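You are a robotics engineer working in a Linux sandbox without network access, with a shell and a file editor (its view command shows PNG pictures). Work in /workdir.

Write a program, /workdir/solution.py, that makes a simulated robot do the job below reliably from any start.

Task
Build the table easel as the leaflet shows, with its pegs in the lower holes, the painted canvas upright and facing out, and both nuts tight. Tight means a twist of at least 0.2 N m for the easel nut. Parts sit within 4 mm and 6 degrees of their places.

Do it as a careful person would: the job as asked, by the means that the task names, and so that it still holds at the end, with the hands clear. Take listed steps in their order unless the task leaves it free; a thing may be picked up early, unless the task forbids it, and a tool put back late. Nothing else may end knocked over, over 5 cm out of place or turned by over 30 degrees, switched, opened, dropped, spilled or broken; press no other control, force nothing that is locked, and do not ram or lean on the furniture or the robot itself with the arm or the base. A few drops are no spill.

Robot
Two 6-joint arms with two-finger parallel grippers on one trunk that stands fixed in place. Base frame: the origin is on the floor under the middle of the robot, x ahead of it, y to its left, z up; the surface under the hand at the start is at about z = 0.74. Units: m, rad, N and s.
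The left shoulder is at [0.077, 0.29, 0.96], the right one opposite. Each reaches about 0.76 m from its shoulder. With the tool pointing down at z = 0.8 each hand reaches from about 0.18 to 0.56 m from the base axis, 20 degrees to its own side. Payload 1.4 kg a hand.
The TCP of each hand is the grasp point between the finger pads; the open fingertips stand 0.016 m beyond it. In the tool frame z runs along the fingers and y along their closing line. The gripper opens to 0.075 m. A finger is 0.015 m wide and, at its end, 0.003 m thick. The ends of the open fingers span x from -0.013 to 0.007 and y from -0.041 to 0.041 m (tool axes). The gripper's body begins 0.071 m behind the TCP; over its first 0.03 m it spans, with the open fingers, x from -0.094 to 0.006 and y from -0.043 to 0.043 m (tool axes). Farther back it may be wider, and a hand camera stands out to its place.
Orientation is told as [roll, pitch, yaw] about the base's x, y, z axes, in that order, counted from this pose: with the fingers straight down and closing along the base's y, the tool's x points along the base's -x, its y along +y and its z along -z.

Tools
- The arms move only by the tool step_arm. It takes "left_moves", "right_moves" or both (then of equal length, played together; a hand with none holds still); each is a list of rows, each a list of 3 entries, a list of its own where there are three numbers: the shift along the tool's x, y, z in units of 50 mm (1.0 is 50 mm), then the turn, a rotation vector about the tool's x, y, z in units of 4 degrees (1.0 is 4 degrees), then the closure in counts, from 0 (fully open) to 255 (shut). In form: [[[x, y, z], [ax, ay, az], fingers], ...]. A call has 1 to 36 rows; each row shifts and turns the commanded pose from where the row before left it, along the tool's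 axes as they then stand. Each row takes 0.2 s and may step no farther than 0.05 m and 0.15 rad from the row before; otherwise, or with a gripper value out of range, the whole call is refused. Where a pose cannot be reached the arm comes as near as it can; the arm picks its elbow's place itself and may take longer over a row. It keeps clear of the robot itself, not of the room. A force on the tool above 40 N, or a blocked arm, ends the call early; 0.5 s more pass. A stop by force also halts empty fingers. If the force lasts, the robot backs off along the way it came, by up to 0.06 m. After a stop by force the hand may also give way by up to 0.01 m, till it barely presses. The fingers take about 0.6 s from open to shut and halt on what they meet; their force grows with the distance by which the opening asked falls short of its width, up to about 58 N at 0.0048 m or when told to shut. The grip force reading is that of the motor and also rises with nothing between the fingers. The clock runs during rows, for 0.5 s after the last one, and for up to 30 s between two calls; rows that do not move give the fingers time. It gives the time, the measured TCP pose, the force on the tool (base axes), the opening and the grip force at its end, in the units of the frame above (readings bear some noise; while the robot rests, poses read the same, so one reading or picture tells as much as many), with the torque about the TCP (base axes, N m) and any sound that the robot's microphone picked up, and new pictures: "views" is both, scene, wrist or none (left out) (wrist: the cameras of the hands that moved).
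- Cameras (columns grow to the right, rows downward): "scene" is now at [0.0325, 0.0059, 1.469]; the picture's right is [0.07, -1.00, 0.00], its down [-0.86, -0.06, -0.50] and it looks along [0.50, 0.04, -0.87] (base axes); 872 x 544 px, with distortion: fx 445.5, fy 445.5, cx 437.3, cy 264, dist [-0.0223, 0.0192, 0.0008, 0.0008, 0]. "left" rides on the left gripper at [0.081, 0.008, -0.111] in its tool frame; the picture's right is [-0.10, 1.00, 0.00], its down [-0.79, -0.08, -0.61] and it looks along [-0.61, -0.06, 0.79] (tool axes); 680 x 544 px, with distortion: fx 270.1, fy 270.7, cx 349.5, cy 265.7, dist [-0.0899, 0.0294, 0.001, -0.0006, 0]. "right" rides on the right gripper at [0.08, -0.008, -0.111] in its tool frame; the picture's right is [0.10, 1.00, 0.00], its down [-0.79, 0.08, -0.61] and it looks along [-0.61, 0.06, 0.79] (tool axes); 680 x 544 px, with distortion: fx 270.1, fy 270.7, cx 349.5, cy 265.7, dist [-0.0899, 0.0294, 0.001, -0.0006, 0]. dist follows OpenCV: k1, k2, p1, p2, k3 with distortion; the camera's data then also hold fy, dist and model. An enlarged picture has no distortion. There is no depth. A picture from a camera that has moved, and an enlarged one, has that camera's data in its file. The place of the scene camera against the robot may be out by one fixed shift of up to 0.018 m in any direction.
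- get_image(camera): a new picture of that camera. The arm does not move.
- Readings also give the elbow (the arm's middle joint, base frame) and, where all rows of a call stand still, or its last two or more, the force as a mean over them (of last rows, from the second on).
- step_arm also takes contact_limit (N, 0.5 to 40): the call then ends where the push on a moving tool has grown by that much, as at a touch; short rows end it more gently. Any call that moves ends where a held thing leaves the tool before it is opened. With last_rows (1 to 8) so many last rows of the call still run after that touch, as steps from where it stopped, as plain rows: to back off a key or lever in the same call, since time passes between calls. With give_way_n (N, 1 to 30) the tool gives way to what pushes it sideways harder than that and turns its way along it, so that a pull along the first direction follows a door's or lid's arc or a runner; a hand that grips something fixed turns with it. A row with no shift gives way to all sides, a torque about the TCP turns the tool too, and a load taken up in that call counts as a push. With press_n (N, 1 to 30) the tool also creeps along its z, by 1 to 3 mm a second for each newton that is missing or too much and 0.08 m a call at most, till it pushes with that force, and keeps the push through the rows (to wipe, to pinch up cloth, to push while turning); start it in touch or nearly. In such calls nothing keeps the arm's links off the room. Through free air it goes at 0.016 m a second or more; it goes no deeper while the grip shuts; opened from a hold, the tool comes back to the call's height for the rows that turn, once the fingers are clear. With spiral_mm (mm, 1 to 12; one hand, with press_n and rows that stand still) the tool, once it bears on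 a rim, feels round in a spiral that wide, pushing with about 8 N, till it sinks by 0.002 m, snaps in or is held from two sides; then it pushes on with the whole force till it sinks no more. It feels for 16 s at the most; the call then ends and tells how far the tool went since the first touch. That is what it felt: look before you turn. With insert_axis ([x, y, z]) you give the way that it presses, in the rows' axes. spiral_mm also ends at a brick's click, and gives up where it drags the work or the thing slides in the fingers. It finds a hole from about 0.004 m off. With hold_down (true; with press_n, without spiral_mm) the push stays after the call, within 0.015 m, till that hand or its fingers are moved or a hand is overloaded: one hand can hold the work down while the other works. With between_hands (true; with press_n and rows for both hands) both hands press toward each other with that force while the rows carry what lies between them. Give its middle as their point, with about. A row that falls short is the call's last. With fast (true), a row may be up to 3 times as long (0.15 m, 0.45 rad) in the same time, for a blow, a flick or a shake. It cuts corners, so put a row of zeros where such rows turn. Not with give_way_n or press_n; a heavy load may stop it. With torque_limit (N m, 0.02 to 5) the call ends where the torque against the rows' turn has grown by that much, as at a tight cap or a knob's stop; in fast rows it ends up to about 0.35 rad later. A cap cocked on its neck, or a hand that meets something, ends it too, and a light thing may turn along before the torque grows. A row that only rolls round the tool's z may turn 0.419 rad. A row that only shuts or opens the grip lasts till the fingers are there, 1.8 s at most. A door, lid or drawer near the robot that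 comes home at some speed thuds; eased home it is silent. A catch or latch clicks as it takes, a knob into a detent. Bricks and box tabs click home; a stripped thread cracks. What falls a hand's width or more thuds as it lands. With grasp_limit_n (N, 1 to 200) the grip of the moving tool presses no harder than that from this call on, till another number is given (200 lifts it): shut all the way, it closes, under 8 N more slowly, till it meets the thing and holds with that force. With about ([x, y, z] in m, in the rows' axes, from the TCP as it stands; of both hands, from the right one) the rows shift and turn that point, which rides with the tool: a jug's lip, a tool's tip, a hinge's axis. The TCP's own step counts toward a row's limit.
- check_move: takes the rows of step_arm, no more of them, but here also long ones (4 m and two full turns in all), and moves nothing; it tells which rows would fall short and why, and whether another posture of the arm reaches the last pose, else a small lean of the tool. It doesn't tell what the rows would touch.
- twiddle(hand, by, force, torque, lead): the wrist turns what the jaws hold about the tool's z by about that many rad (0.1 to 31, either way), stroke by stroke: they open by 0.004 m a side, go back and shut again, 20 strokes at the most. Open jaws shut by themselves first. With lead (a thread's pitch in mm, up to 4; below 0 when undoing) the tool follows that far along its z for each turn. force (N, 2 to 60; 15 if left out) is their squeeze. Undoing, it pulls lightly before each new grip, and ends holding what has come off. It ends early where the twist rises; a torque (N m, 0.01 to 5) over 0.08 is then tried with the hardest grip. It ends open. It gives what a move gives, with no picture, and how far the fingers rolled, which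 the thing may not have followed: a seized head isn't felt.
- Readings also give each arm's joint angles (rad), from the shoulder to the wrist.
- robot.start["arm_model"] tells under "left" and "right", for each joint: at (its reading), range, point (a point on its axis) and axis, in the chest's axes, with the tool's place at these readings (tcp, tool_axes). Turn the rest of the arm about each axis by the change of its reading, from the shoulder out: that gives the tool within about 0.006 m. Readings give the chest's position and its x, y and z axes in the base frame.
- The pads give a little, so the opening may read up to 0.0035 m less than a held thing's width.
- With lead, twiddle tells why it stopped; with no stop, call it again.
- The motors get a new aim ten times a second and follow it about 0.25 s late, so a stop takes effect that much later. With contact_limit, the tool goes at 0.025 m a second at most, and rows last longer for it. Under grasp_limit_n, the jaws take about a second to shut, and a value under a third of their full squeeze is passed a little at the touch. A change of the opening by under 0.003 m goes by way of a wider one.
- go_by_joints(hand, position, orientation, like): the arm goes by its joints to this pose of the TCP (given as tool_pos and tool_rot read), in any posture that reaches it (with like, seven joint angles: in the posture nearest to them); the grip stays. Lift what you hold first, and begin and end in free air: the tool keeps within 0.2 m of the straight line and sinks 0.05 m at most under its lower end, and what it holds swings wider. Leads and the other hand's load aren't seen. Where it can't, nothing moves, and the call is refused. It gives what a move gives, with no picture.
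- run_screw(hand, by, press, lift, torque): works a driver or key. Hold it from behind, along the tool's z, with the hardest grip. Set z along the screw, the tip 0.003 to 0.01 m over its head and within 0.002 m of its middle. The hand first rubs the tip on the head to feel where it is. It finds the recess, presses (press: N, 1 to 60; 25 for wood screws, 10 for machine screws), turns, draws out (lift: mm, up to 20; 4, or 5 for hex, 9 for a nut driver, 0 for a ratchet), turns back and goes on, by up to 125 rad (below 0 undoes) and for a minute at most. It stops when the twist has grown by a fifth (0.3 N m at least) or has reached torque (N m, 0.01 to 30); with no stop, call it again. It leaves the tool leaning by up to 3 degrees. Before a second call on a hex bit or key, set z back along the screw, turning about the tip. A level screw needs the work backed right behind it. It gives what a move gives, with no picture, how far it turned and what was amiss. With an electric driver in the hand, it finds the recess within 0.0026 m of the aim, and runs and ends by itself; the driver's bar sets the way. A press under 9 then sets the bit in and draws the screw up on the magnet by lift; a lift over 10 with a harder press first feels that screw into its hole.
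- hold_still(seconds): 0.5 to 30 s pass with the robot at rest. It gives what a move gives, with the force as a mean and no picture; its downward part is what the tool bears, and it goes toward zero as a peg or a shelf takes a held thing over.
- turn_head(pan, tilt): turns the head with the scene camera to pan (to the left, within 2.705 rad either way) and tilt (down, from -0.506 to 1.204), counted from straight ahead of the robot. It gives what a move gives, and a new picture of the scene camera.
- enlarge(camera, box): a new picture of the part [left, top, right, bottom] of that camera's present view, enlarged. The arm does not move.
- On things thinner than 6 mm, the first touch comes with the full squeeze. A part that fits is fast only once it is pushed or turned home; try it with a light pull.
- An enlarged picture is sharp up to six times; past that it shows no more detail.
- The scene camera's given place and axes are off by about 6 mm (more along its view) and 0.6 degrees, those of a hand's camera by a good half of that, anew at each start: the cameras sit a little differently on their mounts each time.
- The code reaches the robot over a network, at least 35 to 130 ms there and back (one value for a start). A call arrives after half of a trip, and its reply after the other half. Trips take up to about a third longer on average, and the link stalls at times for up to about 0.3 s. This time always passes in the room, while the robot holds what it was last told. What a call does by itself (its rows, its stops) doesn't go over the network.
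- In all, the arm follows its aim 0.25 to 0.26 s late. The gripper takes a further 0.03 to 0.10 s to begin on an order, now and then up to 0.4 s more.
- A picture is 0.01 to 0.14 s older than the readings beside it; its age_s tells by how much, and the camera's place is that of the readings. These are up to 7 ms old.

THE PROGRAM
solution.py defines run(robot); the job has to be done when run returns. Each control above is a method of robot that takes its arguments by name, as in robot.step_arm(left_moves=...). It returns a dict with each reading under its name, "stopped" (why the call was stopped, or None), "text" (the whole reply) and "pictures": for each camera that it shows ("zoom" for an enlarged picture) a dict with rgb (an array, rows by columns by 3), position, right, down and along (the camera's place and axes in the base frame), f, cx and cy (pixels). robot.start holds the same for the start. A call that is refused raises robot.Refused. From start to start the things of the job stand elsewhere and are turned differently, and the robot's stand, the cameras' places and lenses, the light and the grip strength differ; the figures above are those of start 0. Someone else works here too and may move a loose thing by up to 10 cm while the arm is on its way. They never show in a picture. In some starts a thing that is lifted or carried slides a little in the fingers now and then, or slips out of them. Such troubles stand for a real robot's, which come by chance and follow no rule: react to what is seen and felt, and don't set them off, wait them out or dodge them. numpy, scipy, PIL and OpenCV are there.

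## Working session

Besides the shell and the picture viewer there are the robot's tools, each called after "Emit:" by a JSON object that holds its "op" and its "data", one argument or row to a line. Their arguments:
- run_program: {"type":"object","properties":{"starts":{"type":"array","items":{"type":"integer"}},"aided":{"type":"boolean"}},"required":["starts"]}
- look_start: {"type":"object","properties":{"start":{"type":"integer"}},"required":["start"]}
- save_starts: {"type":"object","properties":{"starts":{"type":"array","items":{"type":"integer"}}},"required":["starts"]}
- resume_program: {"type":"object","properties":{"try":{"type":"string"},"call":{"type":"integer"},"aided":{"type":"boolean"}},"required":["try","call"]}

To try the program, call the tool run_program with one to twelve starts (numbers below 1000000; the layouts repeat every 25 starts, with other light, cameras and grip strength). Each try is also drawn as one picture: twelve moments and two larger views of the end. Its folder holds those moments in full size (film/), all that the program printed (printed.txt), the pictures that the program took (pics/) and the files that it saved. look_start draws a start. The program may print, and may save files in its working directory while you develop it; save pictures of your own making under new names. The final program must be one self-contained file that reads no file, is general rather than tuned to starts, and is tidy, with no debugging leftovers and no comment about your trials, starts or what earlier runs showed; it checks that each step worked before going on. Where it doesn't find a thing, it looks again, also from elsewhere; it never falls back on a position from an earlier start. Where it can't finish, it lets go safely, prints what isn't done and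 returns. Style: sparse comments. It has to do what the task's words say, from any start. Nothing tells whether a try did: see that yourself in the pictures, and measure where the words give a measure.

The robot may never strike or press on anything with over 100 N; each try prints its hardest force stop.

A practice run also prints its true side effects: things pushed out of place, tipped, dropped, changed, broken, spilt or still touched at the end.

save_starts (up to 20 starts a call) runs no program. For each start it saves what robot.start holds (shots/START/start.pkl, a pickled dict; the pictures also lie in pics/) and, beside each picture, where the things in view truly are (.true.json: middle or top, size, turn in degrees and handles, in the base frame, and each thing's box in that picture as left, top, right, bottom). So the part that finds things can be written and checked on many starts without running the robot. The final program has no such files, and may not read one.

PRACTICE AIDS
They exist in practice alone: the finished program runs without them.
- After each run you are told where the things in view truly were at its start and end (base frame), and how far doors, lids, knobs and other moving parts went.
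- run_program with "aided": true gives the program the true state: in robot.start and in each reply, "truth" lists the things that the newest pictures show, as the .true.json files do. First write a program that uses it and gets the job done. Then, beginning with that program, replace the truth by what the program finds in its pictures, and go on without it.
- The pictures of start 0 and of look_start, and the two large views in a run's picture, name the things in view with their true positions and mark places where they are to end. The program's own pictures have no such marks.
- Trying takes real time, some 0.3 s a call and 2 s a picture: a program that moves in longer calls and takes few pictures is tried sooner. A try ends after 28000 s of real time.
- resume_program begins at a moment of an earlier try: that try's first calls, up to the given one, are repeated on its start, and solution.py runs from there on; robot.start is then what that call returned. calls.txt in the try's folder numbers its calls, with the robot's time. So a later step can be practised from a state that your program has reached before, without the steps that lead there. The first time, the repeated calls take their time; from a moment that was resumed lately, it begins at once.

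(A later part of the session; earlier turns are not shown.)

```bash
cd /workdir/dev; cat vision.py geom.py body.py
```

```text
from geom import *


def camera_pose(picture):
    u, _, v = np.linalg.svd(np.array([picture['right'], picture['down'], picture['along']]).T)
    return pose(u @ v, picture['position'])


OPPONENT = np.array([[1 / 3, 1 / 3, 1 / 3], [2.2, -2.2, 0], [0.6, 0.6, -1.2]], np.float32)


class View:
    """A picture without distortion, taken from a frame."""

    def __init__(self, picture, frame):
        rgb = np.ascontiguousarray(picture['rgb'])
        self.frame, self.f = frame, float(picture['f'])
        self.c = np.array([picture['cx'], picture['cy']], float)
        self.size = np.array(rgb.shape[1::-1])
        if picture.get('dist') is not None:
            K = np.array([[self.f, 0, self.c[0]], [0, picture.get('fy', self.f), self.c[1]], [0, 0, 1]])
            new = K.copy()
            new[1, 1] = self.f
            maps = cv2.initUndistortRectifyMap(K, np.array(picture['dist'], float), None, new, tuple(self.size), cv2.CV_32FC1)
            rgb = cv2.remap(rgb, *maps, cv2.INTER_CUBIC, borderMode=cv2.BORDER_REPLICATE)
        self.rgb = rgb
        self.light = rgb.astype(np.float32) + 14

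    @property
    def T(self):
        return self.frame.world

    @property
    def eye(self):
        return self.T[:3, 3]

    def project(self, X):
        x = apply(inv(self.T), X)
        return x[..., :2] / np.maximum(x[..., 2:], 1e-4) * self.f + self.c, x[..., 2]

    def ray(self, u):
        u = (np.asarray(u, float) - self.c) / self.f
        return np.concatenate([u, np.ones(u.shape[:-1] + (1,))], -1) @ self.T[:3, :3].T

    def on_level(self, u, z):
        d = self.ray(u)
        return self.eye + d * ((z - self.eye[2]) / d[..., 2:])

    def inside(self, u, margin=0):
        return ((u > margin) & (u < self.size - 1 - margin)).all(-1)


class Outlook(View):
    """The view that a lens would have of a point from a frame, without the picture."""

    def __init__(self, lens, frame, at, zoom):
        x = apply(inv(frame.world), at)
        self.frame, self.f, self.size = frame, lens['f'] * zoom, lens['size']
        u = np.clip(x[:2] / max(x[2], 1e-3) * lens['f'] + self.size / 2, self.size / zoom / 2, self.size - self.size / zoom / 2)
        self.c = self.size / 2 - (u - self.size / 2) * zoom


def stitch(tiles):
    """One picture from enlarged parts of the same view."""
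    f = np.mean([t['f'] for t in tiles])
    boxes = np.array([[(np.array(k) - (t['cx'], t['cy'])) * f / t['f'] for k in ((0, 0), t['rgb'].shape[1::-1])] for t in tiles])
    low = boxes[:, 0].min(0)
    size = tuple(int(k) - 1 for k in boxes[:, 1].max(0) - low)
    total = np.zeros(size[::-1] + (4,), np.float32)
    for t, box in zip(tiles, boxes):
        h, w = t['rgb'].shape[:2]
        fade = np.outer(*[np.clip(np.minimum(np.arange(n), np.arange(n)[::-1]) / 20, 1e-3, 1) for n in (h, w)])
        layer = (np.dstack([t['rgb'], np.ones((h, w))]) * fade[..., None]).astype(np.float32)
        total += cv2.warpAffine(layer, np.c_[np.eye(2) * f / t['f'], box[0] - low], size)
    rgb = (total[..., :3] / np.maximum(total[..., 3:], 1e-6)).round().astype(np.uint8)
    return dict(tiles[0], rgb=rgb, f=f, cx=-low[0], cy=-low[1])


def rarity(normals):
    """Weights, 1 on average, that favour the edges whose direction few others share."""
    w = (((normals @ normals.T) ** 8).mean(1) + 0.04) ** -0.7
    return (w / w.mean()).astype(np.float32)


class Trace:
    """The edge points that a view shows of some solids, given as (pose, shape), in the frame W that they move with."""

    def __init__(self, view, W, solids, others=(), spacing=7.):
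        self.view = view
        screens = [(inv(T), shape, 0.) for T, shape in solids] + [(inv(T), shape, shape.halo) for T, shape in others]
        found = []
        for k, (T, shape) in enumerate(solids):
            P, D, label = shape.edges(apply(inv(T), view.eye))
            X = apply(T, P)
            u, z = view.project(X)
            step = np.minimum(np.r_[0, np.linalg.norm(np.diff(u, axis=0), axis=1)], spacing)
            step[1:][label[1:] != label[:-1]] = spacing / 2
            rounded = (label >= 1000) | np.r_[False, (np.diff(D, axis=0) != 0).any(1)]
            cell = np.floor(np.cumsum(step * np.where(rounded, 1.8, 1)) / spacing)
            keep = (z > 0.02) & view.inside(u, 4) & np.r_[True, cell[1:] != cell[:-1]]
            found.append(np.c_[X, D @ T[:3, :3].T, label + 2000 * k][keep])
        found = np.vstack(found)
        for back, shape, halo in screens:
            if len(found):
                found = found[~shape.hides(apply(back, found[:, :3]), apply(back, view.eye), halo)]
        self.P, self.D, self.label = apply(inv(W), found[:, :3]), found[:, 3:6] @ W[:3, :3], found[:, 6]
        self.place(W)

    def __len__(self):
        return len(self.P)

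    def place(self, W):
        self.W, self.X = W, apply(W, self.P)
        self.u, self.z = self.view.project(self.X)
        t = self.view.project(self.X + self.D @ W[:3, :3].T * 1e-4)[0] - self.u
        self.t = t / np.maximum(np.linalg.norm(t, axis=1, keepdims=True), 1e-9)
        self.n = self.t[:, ::-1] * (1, -1)

    def profiles(self, reach):
        """Edge strength at whole pixels from -reach to reach across each edge point."""
        k = np.arange(-reach - 3, reach + 4, dtype=np.float32)
        base = self.u[:, None] + self.n[:, None] * k[:, None]
        total = 0
        for along in (-2., 0., 2.):
            at = (base + along * self.t[:, None]).astype(np.float32)
            total = total + cv2.remap(self.view.light, at, None, cv2.INTER_LINEAR, borderMode=cv2.BORDER_REPLICATE)
        slope = (total[:, 4:-2] - total[:, 2:-4]) * 0.3 + (total[:, 5:-1] - total[:, 1:-5]) * 0.2
        slope = (slope / total.mean(1, keepdims=True)) @ OPPONENT.T
        same = (self.label[1:] == self.label[:-1]) & (np.abs((self.t[1:] * self.t[:-1]).sum(1)) > 0.97)
        same &= np.linalg.norm(np.diff(self.u, axis=0), axis=1) < 16
        mean, count = slope.copy(), np.ones(len(slope), np.float32)
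        share = same.astype(np.float32) * 0.5
        mean[1:] += slope[:-1] * share[:, None, None]
        mean[:-1] += slope[1:] * share[:, None, None]
        count[1:] += share
        count[:-1] += share
        return np.linalg.norm(mean, axis=2) / count[:, None]

    def seek(self, reach):
        """The strongest three edges near each point: their offsets and their weights."""
        S = self.profiles(reach + 1)
        a, b, c = S[:, :-2], S[:, 1:-1], S[:, 2:]
        peak = np.where((b >= a) & (b > c), b, 0)
        order = np.argsort(-peak, axis=1)[:, :3]
        where = np.arange(-reach, reach + 1) + 0.5 * (a - c) / np.minimum(a - 2 * b + c, -1e-6)
        strength = np.take_along_axis(peak, order, 1)
        self.found = np.take_along_axis(where, order, 1) + (self.n * self.u).sum(1)[:, None]
        self.weight = strength ** 2 / (strength ** 2 + 0.045 ** 2) * (0.35 + 0.65 * strength / (strength[:, :1] + 1e-6))
        self.weight[strength < 0.012] = 0
        self.normal = self.n

    def misses(self, sigma):
        """Offset to the matched edge and the match's weight, for each point."""
        r = self.found - (self.normal * self.u).sum(1)[:, None]
        w = self.weight / (1 + (r / sigma) ** 2) ** 2
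        best = np.argmax(w, 1)[:, None]
        return np.take_along_axis(r, best, 1)[:, 0], np.take_along_axis(w, best, 1)[:, 0]

    def rates(self, n):
        """Pixels that each point moves along n for a nudge of the frame."""
        g = np.c_[n * self.view.f, -(n * (self.u - self.view.c)).sum(1)] / self.z[:, None]
        g = g @ self.view.T[:3, :3].T @ self.W[:3, :3]
        return np.c_[g, np.cross(self.P, g)]


class Fit:
    """Moves a frame, expected at prior with covariance cov, till the edges of its solids lie on edges in the view."""

    def __init__(self, view, prior, cov, solids, others=(), reaches=(10, 6, 4, 3), start=None):
        info, W = np.linalg.inv(cov), prior if start is None else start
        self.prior, self.cov, self.seen = prior, cov, np.zeros((6, 6))
        self.count = self.total = self.quality = 0
        for reach in reaches:
            t = self.trace = Trace(view, W, [(W @ T, shape) for T, shape in solids], others)
            if len(t) < 6:
                break
            t.seek(reach)
            for sigma in (reach * 0.6, reach * 0.45, reach * 0.4):
                r, w = t.misses(sigma)
                J = t.rates(t.normal)
                w = w / (sigma * 0.7) ** 2 / max(1., len(t) / 60.) ** 0.5
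                self.seen = J.T @ (J * w[:, None])
                W = W @ nudge(np.linalg.solve(self.seen + info, J.T @ (w * r) - info @ offset(prior, W)))
                t.place(W)
        else:
            self.count, self.total = len(t), np.minimum(t.misses(1.8)[1] * 2.2, 1) @ rarity(t.n)
            self.quality = self.total / self.count
        self.W = W
        self.cost = offset(prior, W) @ info @ offset(prior, W)
        self.merit = self.total * (0.5 + self.quality) - 0.5 * self.cost


def edge_maps(tones, blur, turns=8):
    """Saturated edge strength for each direction of the normal, widened by blur."""
    gx = cv2.Sobel(tones, cv2.CV_32F, 1, 0, scale=0.125)
    gy = cv2.Sobel(tones, cv2.CV_32F, 0, 1, scale=0.125)
    xx, xy, yy = (gx * gx).sum(2), (gx * gy).sum(2), (gy * gy).sum(2)
    maps = []
    for a in np.arange(turns) * np.pi / turns:
        c, s = np.float32(math.cos(a)), np.float32(math.sin(a))
        along = c * c * xx + 2 * c * s * xy + s * s * yy
        e = np.maximum(along - 2.5 * (xx + yy - along), 0)
        e = e / (e + 0.05 ** 2)
        maps.append(cv2.GaussianBlur(cv2.dilate(e, np.ones((blur, blur), np.uint8)), (0, 0), blur / 3))
    return np.array(maps)


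def slide(trace, reach, turns, keep):
    """The likeliest places in the picture for a trace's points, after a shift and a turn."""
    view = trace.view
    pick = np.unique(np.linspace(0, len(trace) - 1, 260).astype(int))
    u, n = trace.u[pick], trace.n[pick]
    k = 1 if reach < 16 else 2 if reach < 45 else 3 if reach < 90 else 4
    R = int(reach / k) + 1
    low = np.maximum(u.min(0) - reach - 40, 0).astype(int)
    w, h = (np.minimum(u.max(0) + reach + 40, view.size).astype(int) - low) // k
    small = cv2.resize(view.light[low[1]:low[1] + h * k, low[0]:low[0] + w * k], (w, h), interpolation=cv2.INTER_AREA)
    maps = edge_maps(cv2.transform(np.log(small), OPPONENT), 3)
    maps = np.pad([m - 0.7 * cv2.blur(m, (21, 21)) for m in maps], ((0, 0), (R, R), (R, R)))
    middle, share, found = u.mean(0), rarity(n), []
    for turn in turns:
        bins = np.round((np.arctan2(n[:, 1], n[:, 0]) + turn) / np.pi * 8).astype(int) % 8
        at = np.round(((u - middle) @ rz(turn)[:2, :2].T + middle - low + 0.5) / k - 0.5).astype(int)
        score = np.zeros((2 * R + 1, 2 * R + 1), np.float32)
        for (x, y), j, weight in zip(at, bins, share):
            if 0 <= x < w and 0 <= y < h:
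                score += weight * maps[j, y:y + 2 * R + 1, x:x + 2 * R + 1]
        found += [(score[y, x], np.array([x - R, y - R]) * k, turn) for y, x in peaks(score, 5, keep)]
    best = []
    for _, d, turn in sorted(found, key=lambda c: -c[0]):
        if len(best) < keep and all(np.linalg.norm(d - o[0]) > 4 * k or abs(turn - o[1]) > 0.12 for o in best):
            best.append((d, turn))
    return [(trace.u - middle) @ rz(turn)[:2, :2].T + middle + d for d, turn in best]


def peaks(score, width, keep):
    at = np.argwhere(score == cv2.dilate(score, np.ones((width, width), np.uint8)))
    return at[np.argsort(-score[tuple(at.T)])[:keep]]


def carry(trace, target, prior, cov):
    """The pose that brings a trace's points near the target pixels."""
    info, W = np.linalg.inv(cov), prior
    for _ in range(4):
        trace.place(W)
        J = np.vstack([trace.rates(np.tile(n, (len(trace), 1))) for n in np.eye(2)])
        w = 4 / len(trace)
        W = W @ nudge(np.linalg.solve(w * J.T @ J + info, w * J.T @ (target - trace.u).T.ravel() - info @ offset(prior, W)))
    return W


def search(view, prior, cov, solids, others=(), keep=3):
    """Like Fit, but from as far off as cov allows: tries the likeliest shifts and turns and keeps the best."""
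    trace = Trace(view, prior, [(prior @ T, shape) for T, shape in solids], others, 8.)
    if len(trace) < 6:
        return Fit(view, prior, cov, solids, others, (3,))
    Jx, Jy = [trace.rates(np.tile(n, (len(trace), 1))) for n in np.eye(2)]
    doubt = math.sqrt(max(((J @ cov) * J).sum(1).mean() for J in (Jx, Jy)))
    if doubt < 2.2:
        return Fit(view, prior, cov, solids, others, (6, 4, 3))
    arm = trace.u - trace.u.mean(0)
    spin = (arm[:, :1] * Jy - arm[:, 1:] * Jx).sum(0) / (arm ** 2).sum()
    turn, step = min(0.45, 2.2 * math.sqrt(spin @ cov @ spin)), max(0.03, 4 / np.abs(arm).max())
    turns = np.arange(-int(turn / step + 0.5), int(turn / step + 0.5) + 1) * step
    starts = [carry(trace, target, prior, cov) for target in slide(trace, min(160, 3 * doubt), turns, keep)]
    return max((Fit(view, prior, cov, solids, others, (10, 7, 4, 3), W) for W in starts + [prior]), key=lambda f: f.merit)
from kin import *
from scipy.spatial import ConvexHull


def hull_planes(points):
    eq = ConvexHull(points).equations
    return eq[np.unique(np.round(eq * [1, 1, 1, 100], 4), axis=0, return_index=True)[1]]


def corners(b):
    return np.array([[x, y, z] for x in b[:2] for y in b[2:4] for z in b[4:]], float)


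def across(axis):
    u = unit(np.cross(axis, EX if abs(axis[0]) < 0.9 else EY))
    return u, np.cross(axis, u)


def prism(a, b, r, n=12):
    u, v = across(unit(b - a))
    t = np.arange(n) * 2 * np.pi / n
    rim = r * (np.outer(np.cos(t), u) + np.outer(np.sin(t), v))
    return np.vstack([a + rim, b + rim])


def merged_cells(full):
    full = full.copy()
    for start in np.argwhere(full):
        if not full[tuple(start)]:
            continue
        end = start + 1
        for a in range(3):
            while end[a] < full.shape[a]:
                more = end + np.eye(3, dtype=int)[a]
                if not full[tuple(map(slice, start, more))].all():
                    break
                end = more
        full[tuple(map(slice, start, end))] = False
        yield start, end


class Shape:
    """A solid given in mm: boxes less cut boxes, rods, round holes' rims and further hulls."""

    def __init__(self, add=(), cut=(), rods=(), rims=(), hulls=(), lines=(), parts=(), halo=0.):
        self.halo = halo / 1000
        self.hulls = [np.array(h, float) / 1000 for h in hulls]
        self.rods = [(np.array(a, float) / 1000, np.array(b, float) / 1000, r / 1000) for a, b, r, *_ in rods]
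        self.lines = edges = [np.array(e, float) for e in lines]
        for T, part in parts:
            self.hulls += [apply(T, h) for h in part.hulls]
            edges += [apply(T, e / 1000) * 1000 for e in part.lines]
        if len(add):
            boxes = np.array(list(add) + list(cut), float).reshape(-1, 3, 2)
            grid = [np.unique(boxes[:, a]) for a in range(3)]
            mid = np.stack(np.meshgrid(*[(g[1:] + g[:-1]) / 2 for g in grid], indexing='ij'), -1)[..., None, :]
            inside = ((mid > boxes[..., 0]) & (mid < boxes[..., 1])).all(-1)
            full = inside[..., :len(add)].any(-1) & ~inside[..., len(add):].any(-1)
            for lo, hi in merged_cells(full):
                self.hulls.append(corners([grid[a][i[a]] for a in range(3) for i in (lo, hi)]) / 1000)
            for a in range(3):
                b, c = [k for k in range(3) if k != a]
                F = np.pad(np.moveaxis(full, a, 0), ((0, 0), (1, 1), (1, 1))).astype(int)
                crease = (F[:, 1:, 1:] + F[:, :-1, :-1] - F[:, 1:, :-1] - F[:, :-1, 1:]) != 0
                for i, j, k in np.argwhere(crease):
                    if i and crease[i - 1, j, k]:
                        continue
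                    n = i
                    while n < len(crease) and crease[n, j, k]:
                        n += 1
                    e = np.zeros((2, 3))
                    e[:, a], e[:, b], e[:, c] = grid[a][[i, n]], grid[b][j], grid[c][k]
                    edges.append(e)
        rims = list(rims) + [(rod[end], np.subtract(rod[1], rod[0]), rod[2]) for rod in rods for end in rod[3:]]
        P, D, self.label = [np.zeros((0, 3))], [np.zeros((0, 3))], []
        for a, b in edges:
            n = int(np.linalg.norm(b - a) + 0.37)
            t = (np.arange(n) + 1.2) / (n + 1.4)
            P.append(a + np.outer(t, b - a))
            D.append(np.tile(unit(b - a), (n, 1)))
        for centre, axis, r in rims:
            u, v = across(unit(axis))
            t = np.arange(0, 2 * np.pi, 2 * np.pi / (36 if r < 8 else 72))
            P.append(centre + r * (np.outer(np.cos(t), u) + np.outer(np.sin(t), v)))
            D.append(np.outer(-np.sin(t), u) + np.outer(np.cos(t), v))
        self.label = np.repeat(np.arange(len(P)), [len(p) for p in P])
        self.P, self.D = np.vstack(P) / 1000, np.vstack(D)
        self.hulls += [prism(a, b, r) for a, b, r in self.rods]
        planes = [hull_planes(h) for h in self.hulls]
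        most = max(map(len, planes))
        self.planes = np.array([np.vstack([p, np.repeat(p[:1], most - len(p), 0)]) for p in planes])
        self.points = np.vstack(self.hulls)
        self.low, self.high = self.points.min(0), self.points.max(0)
        self.centre = (self.low + self.high) / 2
        self.radius = np.linalg.norm(self.points - self.centre, axis=1).max()

    def edges(self, eye):
        """Points, directions and edge numbers of the creases and of the outlines seen from eye."""
        P, D, L = [self.P], [self.D], [self.label]
        for k, (a, b, r) in enumerate(self.rods):
            axis = unit(b - a)
            out = eye - a - axis * ((eye - a) @ axis)
            far = np.linalg.norm(out)
            c = min(1., r / max(far, 1e-9))
            t = np.linspace(0.07, 0.93, 16)
            for s in (-1, 1):
                n = (c * out + s * math.sqrt(1 - c * c) * np.cross(axis, out)) / max(far, 1e-9)
                P.append(a + r * n + np.outer(t, b - a))
                D.append(np.tile(axis, (len(t), 1)))
                L.append(np.full(len(t), 1000 + 4 * k + s))
        return np.vstack(P), np.vstack(D), np.concatenate(L)

    def hides(self, P, eye, grow=0.):
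        """Which of the points lie behind this solid as seen from eye."""
        ray = eye - P
        far = np.linalg.norm(ray, axis=1)
        ray = ray / far[:, None]
        off = self.centre - P
        t = np.clip((off * ray).sum(1), 0, far)
        near = np.flatnonzero(np.linalg.norm(off - ray * t[:, None], axis=1) < self.radius + 2 * grow)
        hidden = np.zeros(len(P), bool)
        if len(near):
            N = self.planes[..., :3].reshape(-1, 3).T
            shape = (len(near),) + self.planes.shape[:2]
            height = (P[near] @ N).reshape(shape) + self.planes[..., 3] - grow
            rate = (ray[near] @ N).reshape(shape)
            t = -height / np.where(np.abs(rate) < 1e-9, 1e-9, rate)
            enter = np.maximum(np.where(rate < 0, t, -1).max(2), 0)
            leave = np.minimum(np.where(rate >= 0, t, 9).min(2), far[near, None])
            hidden[near] = (leave - enter > 4e-4).any(1)
        return hidden

    def distance(self, P):
        """A lower bound on each point's distance from the solid, below 0 inside."""
        height = (P @ self.planes[..., :3].reshape(-1, 3).T).reshape((len(P),) + self.planes.shape[:2])
        return (height + self.planes[..., 3]).max(2).min(1)


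def spread(mm, deg):
    """Covariance of a pose from its standard deviations along and about its own axes."""
    return np.diag(np.r_[np.broadcast_to(mm, 3) / 1000, np.radians(np.broadcast_to(deg, 3))] ** 2)


def nudge(d):
    return pose(rot(d[3:]), d[:3])


def offset(A, B):
    D = inv(A) @ B
    return np.r_[D[:3, 3], rotvec(D[:3, :3])]


def adjoint(T):
    R, p = T[:3, :3], T[:3, 3]
    return np.block([[R, np.cross(p, R.T).T], [np.zeros((3, 3)), R]])


def mm(x=0., y=0., z=0.):
    return shift(x / 1000, y / 1000, z / 1000)
from parts import *
from scipy.spatial.distance import cdist


def finger_balls():
    balls = []
    for z in (14.4, 10, 5, 0, -6, -13, -21, -30, -41, -54):
        r = 1.6 + (14.4 - z) * 0.13
        near = np.interp(z, (-50, 16), (12, 4)) - r
        far = np.interp(z, (-54, -36, 16), (-96, -62, -10)) + r * 1.3
        balls += [(x, r, z, r) for x in np.linspace(near, far, 2 + int((near - far) / max(6, 1.6 * r)))]
    return np.array(balls) / 1000


FINGER = finger_balls()
PALM = np.array([(x, y, -77, 12) for x in np.linspace(-85, -2, 6) for y in np.linspace(-38, 38, 6)]
                + [(-82, 0, -98, 19), (-44, 0, -108, 33), (-44, 0, -136, 33), (-44, 0, -166, 36)]
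                + [(x, 0, -119, 8) for x in range(-5, 70, 11)] + [(82, y, -113, 17) for y in (-7, 7)]) / 1000


def hand_balls(opening):
    one = FINGER + (0, opening / 2, 0, 0)
    return np.vstack([one, one * (1, -1, 1, 1), PALM])


def link_balls(side, q):
    _, P, A = chain(side, q)
    motor = P[4] + 0.062 * A[4]
    links = [(P[0] - 0.04 * EZ, P[1], 2, 0.055), (P[1], P[2], 6, 0.046), (P[2], P[3], 7, 0.046), (P[3], motor, 3, 0.04)]
    return np.vstack([np.c_[np.linspace(a, b, n), np.full(n, r)] for a, b, n, r in links])


def moved(T, balls):
    return np.c_[apply(T, balls[:, :3]), balls[:, 3]]


def clearance(balls, solids, limit=0.05, floor=TABLE):
    """The least distance from the balls to the floor and to the solids, given as (pose, shape)."""
    least = min(limit, (balls[:, 2] - balls[:, 3]).min() - floor)
    for T, shape in solids:
        P = (balls[:, :3] - T[:3, 3]) @ T[:3, :3]
        box = np.linalg.norm(np.maximum(np.maximum(shape.low - P, P - shape.high), 0), axis=1) - balls[:, 3]
        near = box < max(least, 1e-9)
        if near.any():
            least = min(least, np.maximum(shape.distance(P[near]) - balls[near, 3], np.where(box[near] > 0, box[near], -1)).min())
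    return least


def surface_balls(shape):
    """Small balls that cover a solid's edges and faces."""
    step = max(0.004, shape.radius / 11)
    grid = np.stack(np.meshgrid(*[np.linspace(a, b, 2 + int((b - a) / step / 1.5)) for a, b in zip(shape.low, shape.high)]), -1)
    grid = grid.reshape(-1, 3)
    P = np.vstack([shape.points, shape.P, grid[np.abs(shape.distance(grid)) < 1e-4]])
    P = P[np.unique(np.round(P / step), axis=0, return_index=True)[1]]
    return np.c_[P, np.full(len(P), 0.0005)]


SKIN = {kind: surface_balls(shape) for kind, shape in SHAPES.items()}


def ball_gap(a, b, limit):
    for _ in range(2):
        low, high = (b[:, :3] - b[:, 3:]).min(0) - limit, (b[:, :3] + b[:, 3:]).max(0) + limit
        a, b = b, a[((a[:, :3] + a[:, 3:] > low) & (a[:, :3] - a[:, 3:] < high)).all(1)]
        if not len(b):
            return limit
    return min(limit, (cdist(a[:, :3], b[:, :3]) - a[:, 3:] - b[:, 3]).min())


class Balls:
    """An arm as something that hides what lies behind it."""
    halo = 0.003

    def __init__(self, balls):
        self.balls = balls

    def hides(self, P, eye, grow=0.):
        C, r = self.balls[:, :3] - eye, self.balls[:, 3] + grow
        apart = (C * C).sum(1)
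        use = apart > (r + 0.012) ** 2
        far = np.linalg.norm(P - eye, axis=1)[:, None]
        along = (P - eye) @ C[use].T / far
        t = np.clip(along, 0, far)
        return (apart[use] - 2 * t * along + t * t < r[use] ** 2).any(1)
```

```bash
cd /workdir/runs; ls 031_start4 | head -30; cat 031_start4/solution.py 2>/dev/null; grep -v pic 031_start4/log.txt | cut -c1-220 | head -70
```

```text
all.txt
calls.txt
ck_589.pkl
ck_734.pkl
film
film.png
log.txt
ov
pics
printed.txt
replies.txt
solution.py
import sys;sys.path.insert(0,'/workdir/dev')
from harness import *
class X(Dev):
    def state(s,arm,tag,T0):
        K=s.aim();d=offset(K,arm.T@inv(T0));ax=K[:3,2];A=chain(arm.side,arm.q)[2]
        D=inv(K)@arm.T@inv(T0)
        s.note(tag,'xyz',np.round(D[:3,3]*1e3,1),'yaw %.1f'%math.degrees(yaw_of(D)),'lagNm',np.round(arm.lagging()*STIFFNESS,2).tolist(),'A.ax',np.round(A@ax,1).tolist(),'M %.2f'%(np.array(s.reply[arm.name+'_moment'])@ax),'F',arm.force,'w %.1f'%(arm.opening*1e3),s.reply[arm.name+'_grasp_force'])
    def peek(s,arm,nut,slot,eyes):
        s.belief.loosen(nut,spread((.2,.2,1.5),(.5,.5,0)));s.shaken(.5)
        head=s.slots[9].part
        seen,missed=s.watch(eyes,[nut,head,slot.on[0].part],nut.world,0.07)
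        s.note('peek',len(seen),len(missed),np.round((inv(head.world)@nut.world)[:3,3]*1e3,1),offset(s.aim(),nut.world))
    def lay_nut(s,arm,slot):
        nut,T0,m=arm.held,inv(arm.held.T),slot.mouth
        room=Room(arm,s.built_before(slot,s.easel));hi,lo=slot.arc(room,s.aim(),T0,0.036);span=hi-lo-0.15
        s.note('arc',hi,lo)
        arm.line(s.tool_at(arm,m+.005),.03);s.align(arm,m+.005,.9);T0=inv(nut.T)
        s.note('settle',arm.settle(s.tool_at(arm,m+.002),(.4,.4,1.5),.5,4,nut.T))
        arm.line(s.tool_at(arm,m-.001),.015,False);s.state(arm,'peck',T0)
        s.shove(arm,m-.0005,1.5);s.state(arm,"push",T0);s.watch(s.eyes,[nut,slot.on[0].part],nut.world,.07);s.state(arm,"seen",T0)
        def path(a,b,z0,z1):
            n=int(abs(a-b)/.13)+1
            return [s.aim(z0+(z1-z0)*k/n)@pose(rz(a+(b-a)*k/n))@T0 for k in range(1,n+1)]
        z=s.miss(arm)[2]
        arm.push(path(0,-span,z,z-.0005),-1.5*s.aim()[:3,2],nut.T[:3,3]);s.state(arm,'first',T0)
        s.watch(s.eyes,[nut,slot.on[0].part],nut.world,.07);s.state(arm,'first',T0)
        z=s.miss(arm)[2]
        arm.push(path(-span,-span,z,z)*2,0*EZ,nut.T[:3,3])
        s.belief.attach(nut,slot.on[0].part);arm.held=None;arm.grip(.037);nut.T=nut.T@pose(rz(span))
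        s.peek(arm,nut,slot,s.eyes)
        for k in range(26):
            z=max(0,(inv(s.aim())@nut.world)[2,3])
            arm.follow([arm.solve(T,-1) for T in path(-span,0,z,z)]);s.state(arm,'back',T0)
            if k<3 or k%3==0:s.peek(arm,nut,slot,s.eyes if k<3 else [arm]);z=max(0,(inv(s.aim())@nut.world)[2,3])
            if k==2:
                r=s.beside(arm,path(0,-span,z,z));s.note('steady',s.steady(r,slot.on[0].on[0].part,14))
            arm.settle(s.aim(z)@T0,1,1,2,inv(T0))
            arm.grip(0,8);s.state(arm,'grip',T0)
            arm.push(path(0,-span,z,z-.0004),0*EZ,(0,0,0));s.state(arm,'stroke%d'%k,T0)
            tight=abs(arm.lagging()[5])>.02
            arm.grip(.037);nut.T=nut.T@shift(z=-.0004)
            if tight:break
        arm.follow([arm.solve(T,-1) for T in path(-span,0,0,0)]);s.peek(arm,nut,slot,[arm]);arm.settle(s.aim()@T0,1,1,2,inv(T0))
        s.mark('seated')
        arm.grip(0,200);s.state(arm,'hard',T0)
        for tau in (.15,.25,.35,.45,.6,.8,1.,1.3):
            for _ in range(4):
                a=yaw_of(inv(s.aim())@arm.T@inv(T0))
                arm.push(path(a,a-.01,0,0)*3,0*EZ,(0,0,0),-tau*s.aim()[:3,2]);s.state(arm,'tau %.2f'%tau,T0)
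                if a-yaw_of(inv(s.aim())@arm.T@inv(T0))<.01:break
            if a<-span+.2:break
        arm.grip(.037);s.peek(arm,nut,slot,[arm])
        raise KeyboardInterrupt
def run(robot):
    start(robot,X)
581 988s RESUMED /workdir/runs/030_start4 581
585 1005s vantage 2.414 1.257 16
589 1017s MARK over nut 21:07:52 cpu 3
589 1017s arc 6.458 3.84
593 1020s seen [0.0 0.6 9.1|0.5 0.4 0.2] 2 0
597 1024s settle [-0.0 0.9 -1.5|0.2 0.2 0.1]
598 1026s peck xyz [-1.8  0.8  6.8] yaw -0.1 lagNm [-0.15, -1.12, 0.12, -0.08, -0.03, -0.01] A.ax [1.0, 0.1, 0.1, 0.1, 0.2, 0.8] M 0.03 F [ 3.1 -1.2  0.3] w 24.4 50.2
599 1027s shove 6.1 1.5 0 [-0.6 1.5 6.0|0.2 0.0 0.0] [-2.3  1.8 -0.5]
599 1027s push xyz [-0.6  1.5  6. ] yaw 0.0 lagNm [0.19, 1.85, -0.92, 0.06, -0.19, 0.02] A.ax [1.0, 0.1, 0.1, 0.1, 0.2, 0.8] M 0.04 F [-2.3  1.8 -0.5] w 24.4 50.2
600 1027s seen xyz [-0.6  1.5  6. ] yaw 0.0 lagNm [0.19, 1.85, -0.92, 0.06, -0.19, 0.02] A.ax [1.0, 0.1, 0.1, 0.1, 0.2, 0.8] M 0.04 F [-2.3  1.8 -0.5] w 24.4 50.2
601 1032s first xyz [-0.1  0.7  5.7] yaw -141.0 lagNm [0.11, 2.46, -2.05, 0.22, 0.04, -0.12] A.ax [1.0, 0.2, 0.2, 0.2, 0.0, 0.8] M 0.10 F [-3.8 -0.1 -1.4] w 24.4 49.6
602 1032s first xyz [0.4 0.5 5.7] yaw -141.6 lagNm [0.11, 2.46, -2.05, 0.22, 0.04, -0.12] A.ax [1.0, 0.2, 0.2, 0.2, 0.0, 0.8] M 0.10 F [-3.8 -0.1 -1.4] w 24.4 49.6
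608 1035s peek 3 0 [59.3  1.9 19.2] [0.1 0.3 6.0|0.1 0.1 -0.3]
610 1042s anchor left [-2.0, 4.0, -7.0, 3.0, 1.0, 2.0] [-0.54, 0.45, -0.4, -0.47, 0.44, 1.23]
610 1042s back xyz [-1.2  0.1  6.2] yaw -0.0 lagNm [-0.14, 0.89, -0.61, 0.03, 0.06, 0.05] A.ax [1.0, 0.1, 0.1, 0.1, 0.2, 0.8] M -0.01 F [-2.2  1.8 -1.8] w 37.3 0.1
613 1042s peek 2 0 [59.5  1.6 19.1] [0.1 0.2 5.8|-0.2 0.2 -0.2]
616 1047s grip xyz [-0.8  0.   6.8] yaw -0.1 lagNm [0.17, -0.43, 0.12, -0.05, -0.01, -0.0] A.ax [1.0, 0.1, 0.1, 0.1, 0.2, 0.8] M 0.03 F [ 2.1 -0.4  0.3] w 25.4 10.7
617 1051s stroke0 xyz [ 0.1 -0.3  5.5] yaw -140.9 lagNm [0.39, 1.55, -1.78, 0.21, -0.09, -0.16] A.ax [1.0, 0.2, 0.2, 0.2, 0.0, 0.8] M 0.06 F [-3.8 -0.2 -0.2] w 25.4 10.1
621 1059s back xyz [-0.3  0.2  4.7] yaw -0.2 lagNm [-0.23, 1.15, -1.38, 0.13, 0.07, 0.1] A.ax [1.0, 0.1, 0.1, 0.1, 0.2, 0.8] M -0.03 F [-1.8  2.9 -1.4] w 37.3 0.1
623 1059s peek 2 0 [59.5  1.8 18.6] [0.1 0.3 5.4|-0.1 0.2 -0.1]
625 1062s grip xyz [-0.2 -0.3  6.4] yaw -0.2 lagNm [0.01, -0.4, 0.27, -0.05, -0.01, -0.01] A.ax [1.0, 0.1, 0.1, 0.1, 0.2, 0.8] M 0.04 F [ 2.2 -0.2  1.8] w 25.1 10.4
626 1066s stroke1 xyz [0.6 0.8 4.9] yaw -140.8 lagNm [0.16, 1.57, -1.89, 0.2, -0.09, -0.16] A.ax [1.0, 0.2, 0.2, 0.2, 0.0, 0.8] M 0.05 F [-4.9 -0.2 -0.4] w 24.8 8.9
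630 1074s back xyz [0.5 0.3 5. ] yaw -0.0 lagNm [-0.42, 0.89, -0.77, 0.07, 0.09, 0.1] A.ax [1.0, 0.1, 0.1, 0.1, 0.2, 0.8] M -0.05 F [ 0.3  0.4 -1.1] w 37.0 0.1
632 1074s peek 2 0 [59.5  1.7 18.3] [0.1 0.2 5.0|-0.1 0.3 -0.1]
632 1074s steady right 1.149 [-0.0067 -0.0566  0.0321] [ 0.3536  0.6124 -0.7071]
639 1084s presses [-1.2 -0.3 -0.2|-0.0 -0.2 -0.0] [-1.8 -0.9 15.6]
639 1084s steady True
642 1088s grip xyz [ 0.1 -0.6  5.6] yaw -0.1 lagNm [0.08, -0.44, -0.14, 0.01, -0.0, 0.02] A.ax [1.0, 0.1, 0.1, 0.1, 0.2, 0.8] M 0.01 F [-0.5  0.8 -0.8] w 25.1 10
643 1093s stroke2 xyz [0.8 0.6 4.7] yaw -141.2 lagNm [0.28, 1.15, -1.16, 0.13, -0.1, -0.08] A.ax [1.0, 0.2, 0.2, 0.2, 0.0, 0.8] M 0.03 F [-3.8  0.1 -0.5] w 25.1 9.6
647 1100s back xyz [-0.1 -0.5  5.1] yaw -0.2 lagNm [-0.45, 1.44, -1.51, 0.17, 0.13, 0.11] A.ax [1.0, 0.1, 0.1, 0.1, 0.2, 0.8] M -0.02 F [-1.9  1.9 -0.9] w 37.0 0
648 1100s peek 2 0 [59.7  1.5 17.9] [0.1 0.2 4.7|-0.2 0.4 -0.1]
650 1103s grip xyz [ 0.1 -0.5  5.8] yaw -0.0 lagNm [0.07, -0.54, 0.28, -0.03, -0.02, -0.01] A.ax [1.0, 0.1, 0.1, 0.1, 0.2, 0.8] M 0.05 F [ 1.3 -1.2  0.6] w 25.4 8.1
651 1107s stroke3 xyz [0.4 0.2 4.5] yaw -141.1 lagNm [0.25, 0.9, -0.67, 0.08, -0.07, -0.09] A.ax [1.0, 0.2, 0.2, 0.2, 0.0, 0.8] M 0.08 F [-4.5  0.2 -0.1] w 25.4 7.6
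655 1115s back xyz [-0.5  0.1  5. ] yaw 0.2 lagNm [-0.16, 0.88, -0.5, 0.02, 0.04, 0.04] A.ax [1.0, 0.1, 0.1, 0.1, 0.2, 0.8] M 0.01 F [-1.7  1.2 -1.5] w 37.6 0.1
657 1117s grip xyz [-0.5 -0.1  6.2] yaw 0.2 lagNm [0.04, -0.34, 0.27, -0.04, -0.0, 0.01] A.ax [1.0, 0.1, 0.1, 0.1, 0.2, 0.8] M 0.03 F [ 0.9 -0.4  1.6] w 24.8 11.3
658 1121s stroke4 xyz [ 0.6 -0.   5.2] yaw -141.2 lagNm [0.24, 1.69, -1.68, 0.18, -0.07, -0.08] A.ax [1.0, 0.2, 0.2, 0.2, 0.0, 0.8] M 0.06 F [-3.7 -0.4 -0.1] w 24.8 11.6
662 1129s back xyz [-0.2 -0.5  4.6] yaw -0.1 lagNm [-0.18, 1.01, -0.66, 0.06, 0.06, 0.07] A.ax [1.0, 0.1, 0.1, 0.1, 0.2, 0.8] M -0.01 F [-1.2  2.4 -0.7] w 36.6 0.1
664 1131s grip xyz [-0.3 -0.7  5.3] yaw -0.0 lagNm [0.07, -0.34, 0.17, -0.03, -0.02, -0.0] A.ax [1.0, 0.1, 0.1, 0.1, 0.2, 0.8] M -0.00 F [-1.8  1.5 -0.2] w 24.8 10.8
665 1136s stroke5 xyz [ 0.5 -0.1  4.9] yaw -140.7 lagNm [0.14, 1.32, -1.06, 0.13, -0.04, -0.17] A.ax [1.0, 0.2, 0.2, 0.2, 0.0, 0.8] M 0.10 F [-0.7  0.  -0.4] w 24.8 10.6
669 1143s back xyz [-0.4  0.4  2.4] yaw 0.2 lagNm [-0.29, 0.98, -1.04, 0.07, 0.09, 0.04] A.ax [1.0, 0.1, 0.1, 0.1, 0.2, 0.8] M -0.04 F [-1.2  2.5 -1.6] w 36.6 0.1
670 1143s peek 2 0 [59.8  1.4 16.6] [0.1 0.2 3.4|-0.3 0.3 -0.1]
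672 1145s grip xyz [-0.3  0.1  2.2] yaw -0.0 lagNm [-0.15, -0.35, -0.21, 0.03, 0.0, 0.02] A.ax [1.0, 0.1, 0.1, 0.1, 0.2, 0.8] M -0.01 F [-0.9  0.9 -0.4] w 25.7 8.9
673 1150s stroke6 xyz [1.2 1.3 1.5] yaw -141.2 lagNm [0.27, 1.83, -2.63, 0.25, -0.14, -0.09] A.ax [1.0, 0.2, 0.2, 0.2, 0.0, 0.8] M 0.05 F [-3.7  0.4  1.3] w 25.7 9.5
677 1157s back xyz [ 0.2 -0.2  3.1] yaw 0.0 lagNm [-0.33, 0.89, -0.66, 0.06, 0.09, 0.06] A.ax [1.0, 0.1, 0.1, 0.1, 0.2, 0.8] M -0.01 F [-1.9  1.7 -0.6] w 36.6 0
679 1159s grip xyz [0.5 0.1 3.8] yaw 0.1 lagNm [-0.06, -0.31, 0.07, -0.02, -0.02, -0.0] A.ax [1.0, 0.1, 0.1, 0.1, 0.2, 0.8] M 0.01 F [-1.8  1.3  0. ] w 25.1 6.8
680 1164s stroke7 xyz [0.5 0.9 3.1] yaw -141.2 lagNm [0.21, 1.73, -1.97, 0.18, -0.1, -0.09] A.ax [1.0, 0.2, 0.2, 0.2, 0.0, 0.8] M 0.03 F [-4.7 -0.4 -0.3] w 24.8 6.5
684 1171s back xyz [-0.4  0.6  2.6] yaw -0.1 lagNm [-0.25, 1.21, -1.21, 0.09, 0.07, 0.08] A.ax [1.0, 0.1, 0.1, 0.1, 0.2, 0.8] M -0.05 F [-1.2  0.9 -1.3] w 37.0 0
687 1175s grip xyz [-0.5  0.6  4.1] yaw 0.1 lagNm [-0.05, -0.35, 0.3, -0.05, -0.01, -0.02] A.ax [1.0, 0.1, 0.1, 0.1, 0.2, 0.8] M 0.02 F [-0.6  0.7  0.5] w 24.8 9.7
688 1179s stroke8 xyz [0.3 0.5 3.2] yaw -140.9 lagNm [0.25, 1.64, -1.68, 0.16, -0.09, -0.14] A.ax [1.0, 0.2, 0.2, 0.2, 0.0, 0.8] M 0.05 F [-0.8  0.3  0.1] w 24.8 10.1
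692 1186s back xyz [ 0.1 -0.4  1.8] yaw -0.0 lagNm [-0.21, 1.46, -1.78, 0.18, 0.07, 0.05] A.ax [1.0, 0.1, 0.1, 0.1, 0.2, 0.8] M -0.01 F [-2.   2.9 -1.2] w 37.0 0.2
693 1186s peek 2 0 [59.8  1.4 15.3] [0.1 0.2 2.1|-0.3 0.3 -0.1]
695 1189s grip xyz [ 0.1 -0.   2.7] yaw -0.1 lagNm [0.0, -0.45, 0.2, -0.04, -0.02, 0.01] A.ax [1.0, 0.1, 0.1, 0.1, 0.2, 0.8] M -0.03 F [ 1.8 -0.3  1.6] w 25.7 9
696 1194s stroke9 xyz [1.1 0.7 1.3] yaw -140.9 lagNm [0.17, 1.68, -2.19, 0.23, -0.09, -0.14] A.ax [1.0, 0.2, 0.2, 0.2, 0.0, 0.8] M 0.07 F [-4.1 -0.7 -0.3] w 25.7 9.1
700 1201s back xyz [ 0.4 -0.3  1.4] yaw 0.1 lagNm [-0.24, 0.86, -0.79, 0.08, 0.07, 0.05] A.ax [1.0, 0.1, 0.1, 0.1, 0.2, 0.8] M -0.01 F [-0.9  2.  -1.1] w 36.6 0.1
702 1203s grip xyz [ 0.1 -0.1  1.6] yaw 0.1 lagNm [0.04, -0.28, -0.08, -0.01, -0.0, 0.01] A.ax [1.0, 0.1, 0.1, 0.1, 0.2, 0.8] M 0.02 F [1.2 0.3 1.6] w 24.8 10.4
703 1208s stroke10 xyz [1.3 1.2 0.8] yaw -141.1 lagNm [0.19, 1.19, -1.33, 0.14, -0.12, -0.08] A.ax [1.0, 0.2, 0.2, 0.2, 0.0, 0.8] M 0.03 F [-3.9 -0.2 -0.4] w 24.8 9.5
707 1215s anchor left [-2.0, 6.0, -8.0, 4.0, 0.0, 1.0] [-0.54, 0.46, -0.39, -0.48, 0.44, 1.24]
707 1215s back xyz [ 0.  -0.1  1.2] yaw -0.0 lagNm [-0.22, 0.64, -0.36, 0.03, 0.07, 0.07] A.ax [1.0, 0.1, 0.1, 0.1, 0.2, 0.8] M -0.01 F [-3.   1.5 -1.4] w 37.0 0.1
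709 1218s grip xyz [ 0.4 -0.5  1.8] yaw -0.0 lagNm [-0.07, -0.33, 0.1, 0.0, -0.01, 0.0] A.ax [1.0, 0.1, 0.1, 0.1, 0.2, 0.8] M -0.00 F [-0.9  0.6 -0.5] w 25.4 7.3
710 1222s stroke11 xyz [0.8 0.6 1.3] yaw -141.0 lagNm [0.19, 1.28, -1.32, 0.14, -0.08, -0.11] A.ax [1.0, 0.2, 0.2, 0.2, 0.0, 0.8] M 0.05 F [-3.7 -0.6  0.1] w 25.1 6.7
714 1230s back xyz [0.7 0.4 1. ] yaw 0.0 lagNm [-0.32, 1.01, -0.98, 0.1, 0.05, 0.07] A.ax [1.0, 0.1, 0.1, 0.1, 0.2, 0.8] M -0.03 F [-1.8  2.5 -1.7] w 37.3 0
715 1230s peek 2 0 [59.8  1.  14. ] [0.0 0.2 0.8|-0.3 0.2 -0.1]
717 1232s grip xyz [ 0.3 -0.   1.1] yaw 0.2 lagNm [0.0, -0.37, 0.0, -0.01, -0.01, 0.01] A.ax [1.0, 0.1, 0.1, 0.1, 0.2, 0.8] M -0.01 F [-1.5  0.8 -0.4] w 25.7 7.5
718 1237s stroke12 xyz [1.1 0.2 0.8] yaw -141.2 lagNm [0.29, 0.9, -0.67, 0.09, -0.1, -0.07] A.ax [1.0, 0.2, 0.2, 0.2, 0.0, 0.8] M 0.05 F [ 0.1 -0.2 -0.7] w 25.7 7.5
722 1244s back xyz [-0.4 -0.1 -0.3] yaw -0.1 lagNm [-0.2, 1.17, -1.4, 0.13, 0.07, 0.07] A.ax [1.0, 0.1, 0.1, 0.1, 0.2, 0.8] M -0.02 F [-2.4  1.4 -1.1] w 36.6 0
724 1246s grip xyz [ 0.2 -0.4 -1. ] yaw 0.0 lagNm [-0.1, -0.6, -0.06, 0.03, -0.02, -0.01] A.ax [1.0, 0.1, 0.1, 0.1, 0.2, 0.8] M 0.03 F [0.5 0.4 0. ] w 25.1 6.8
725 1251s stroke13 xyz [ 2.2  1.8 -1.7] yaw -140.9 lagNm [0.04, 1.22, -1.88, 0.21, -0.11, -0.1] A.ax [1.0, 0.2, 0.2, 0.2, 0.0, 0.8] M 0.06 F [-4.4 -0.3 -0.2] w 25.1 5.9
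729 1258s back xyz [0.3 0.8 1. ] yaw 0.0 lagNm [-0.43, 1.15, -0.95, 0.08, 0.08, 0.09] A.ax [1.0, 0.1, 0.1, 0.1, 0.2, 0.8] M -0.03 F [-1.6  1.  -1.1] w 37.0 0.1
733 1262s grip xyz [-0.9  0.7 -0.5] yaw 0.0 lagNm [0.12, -0.12, -0.62, 0.06, -0.0, 0.01] A.ax [1.0, 0.1, 0.1, 0.1, 0.2, 0.8] M -0.02 F [-2.3  0.2 -0.2] w 25.4 6.5
734 1266s STOPPED step_arm stopped in row 14 (left hand): the held thing left the tool; the commanded pose is now the measured one
```

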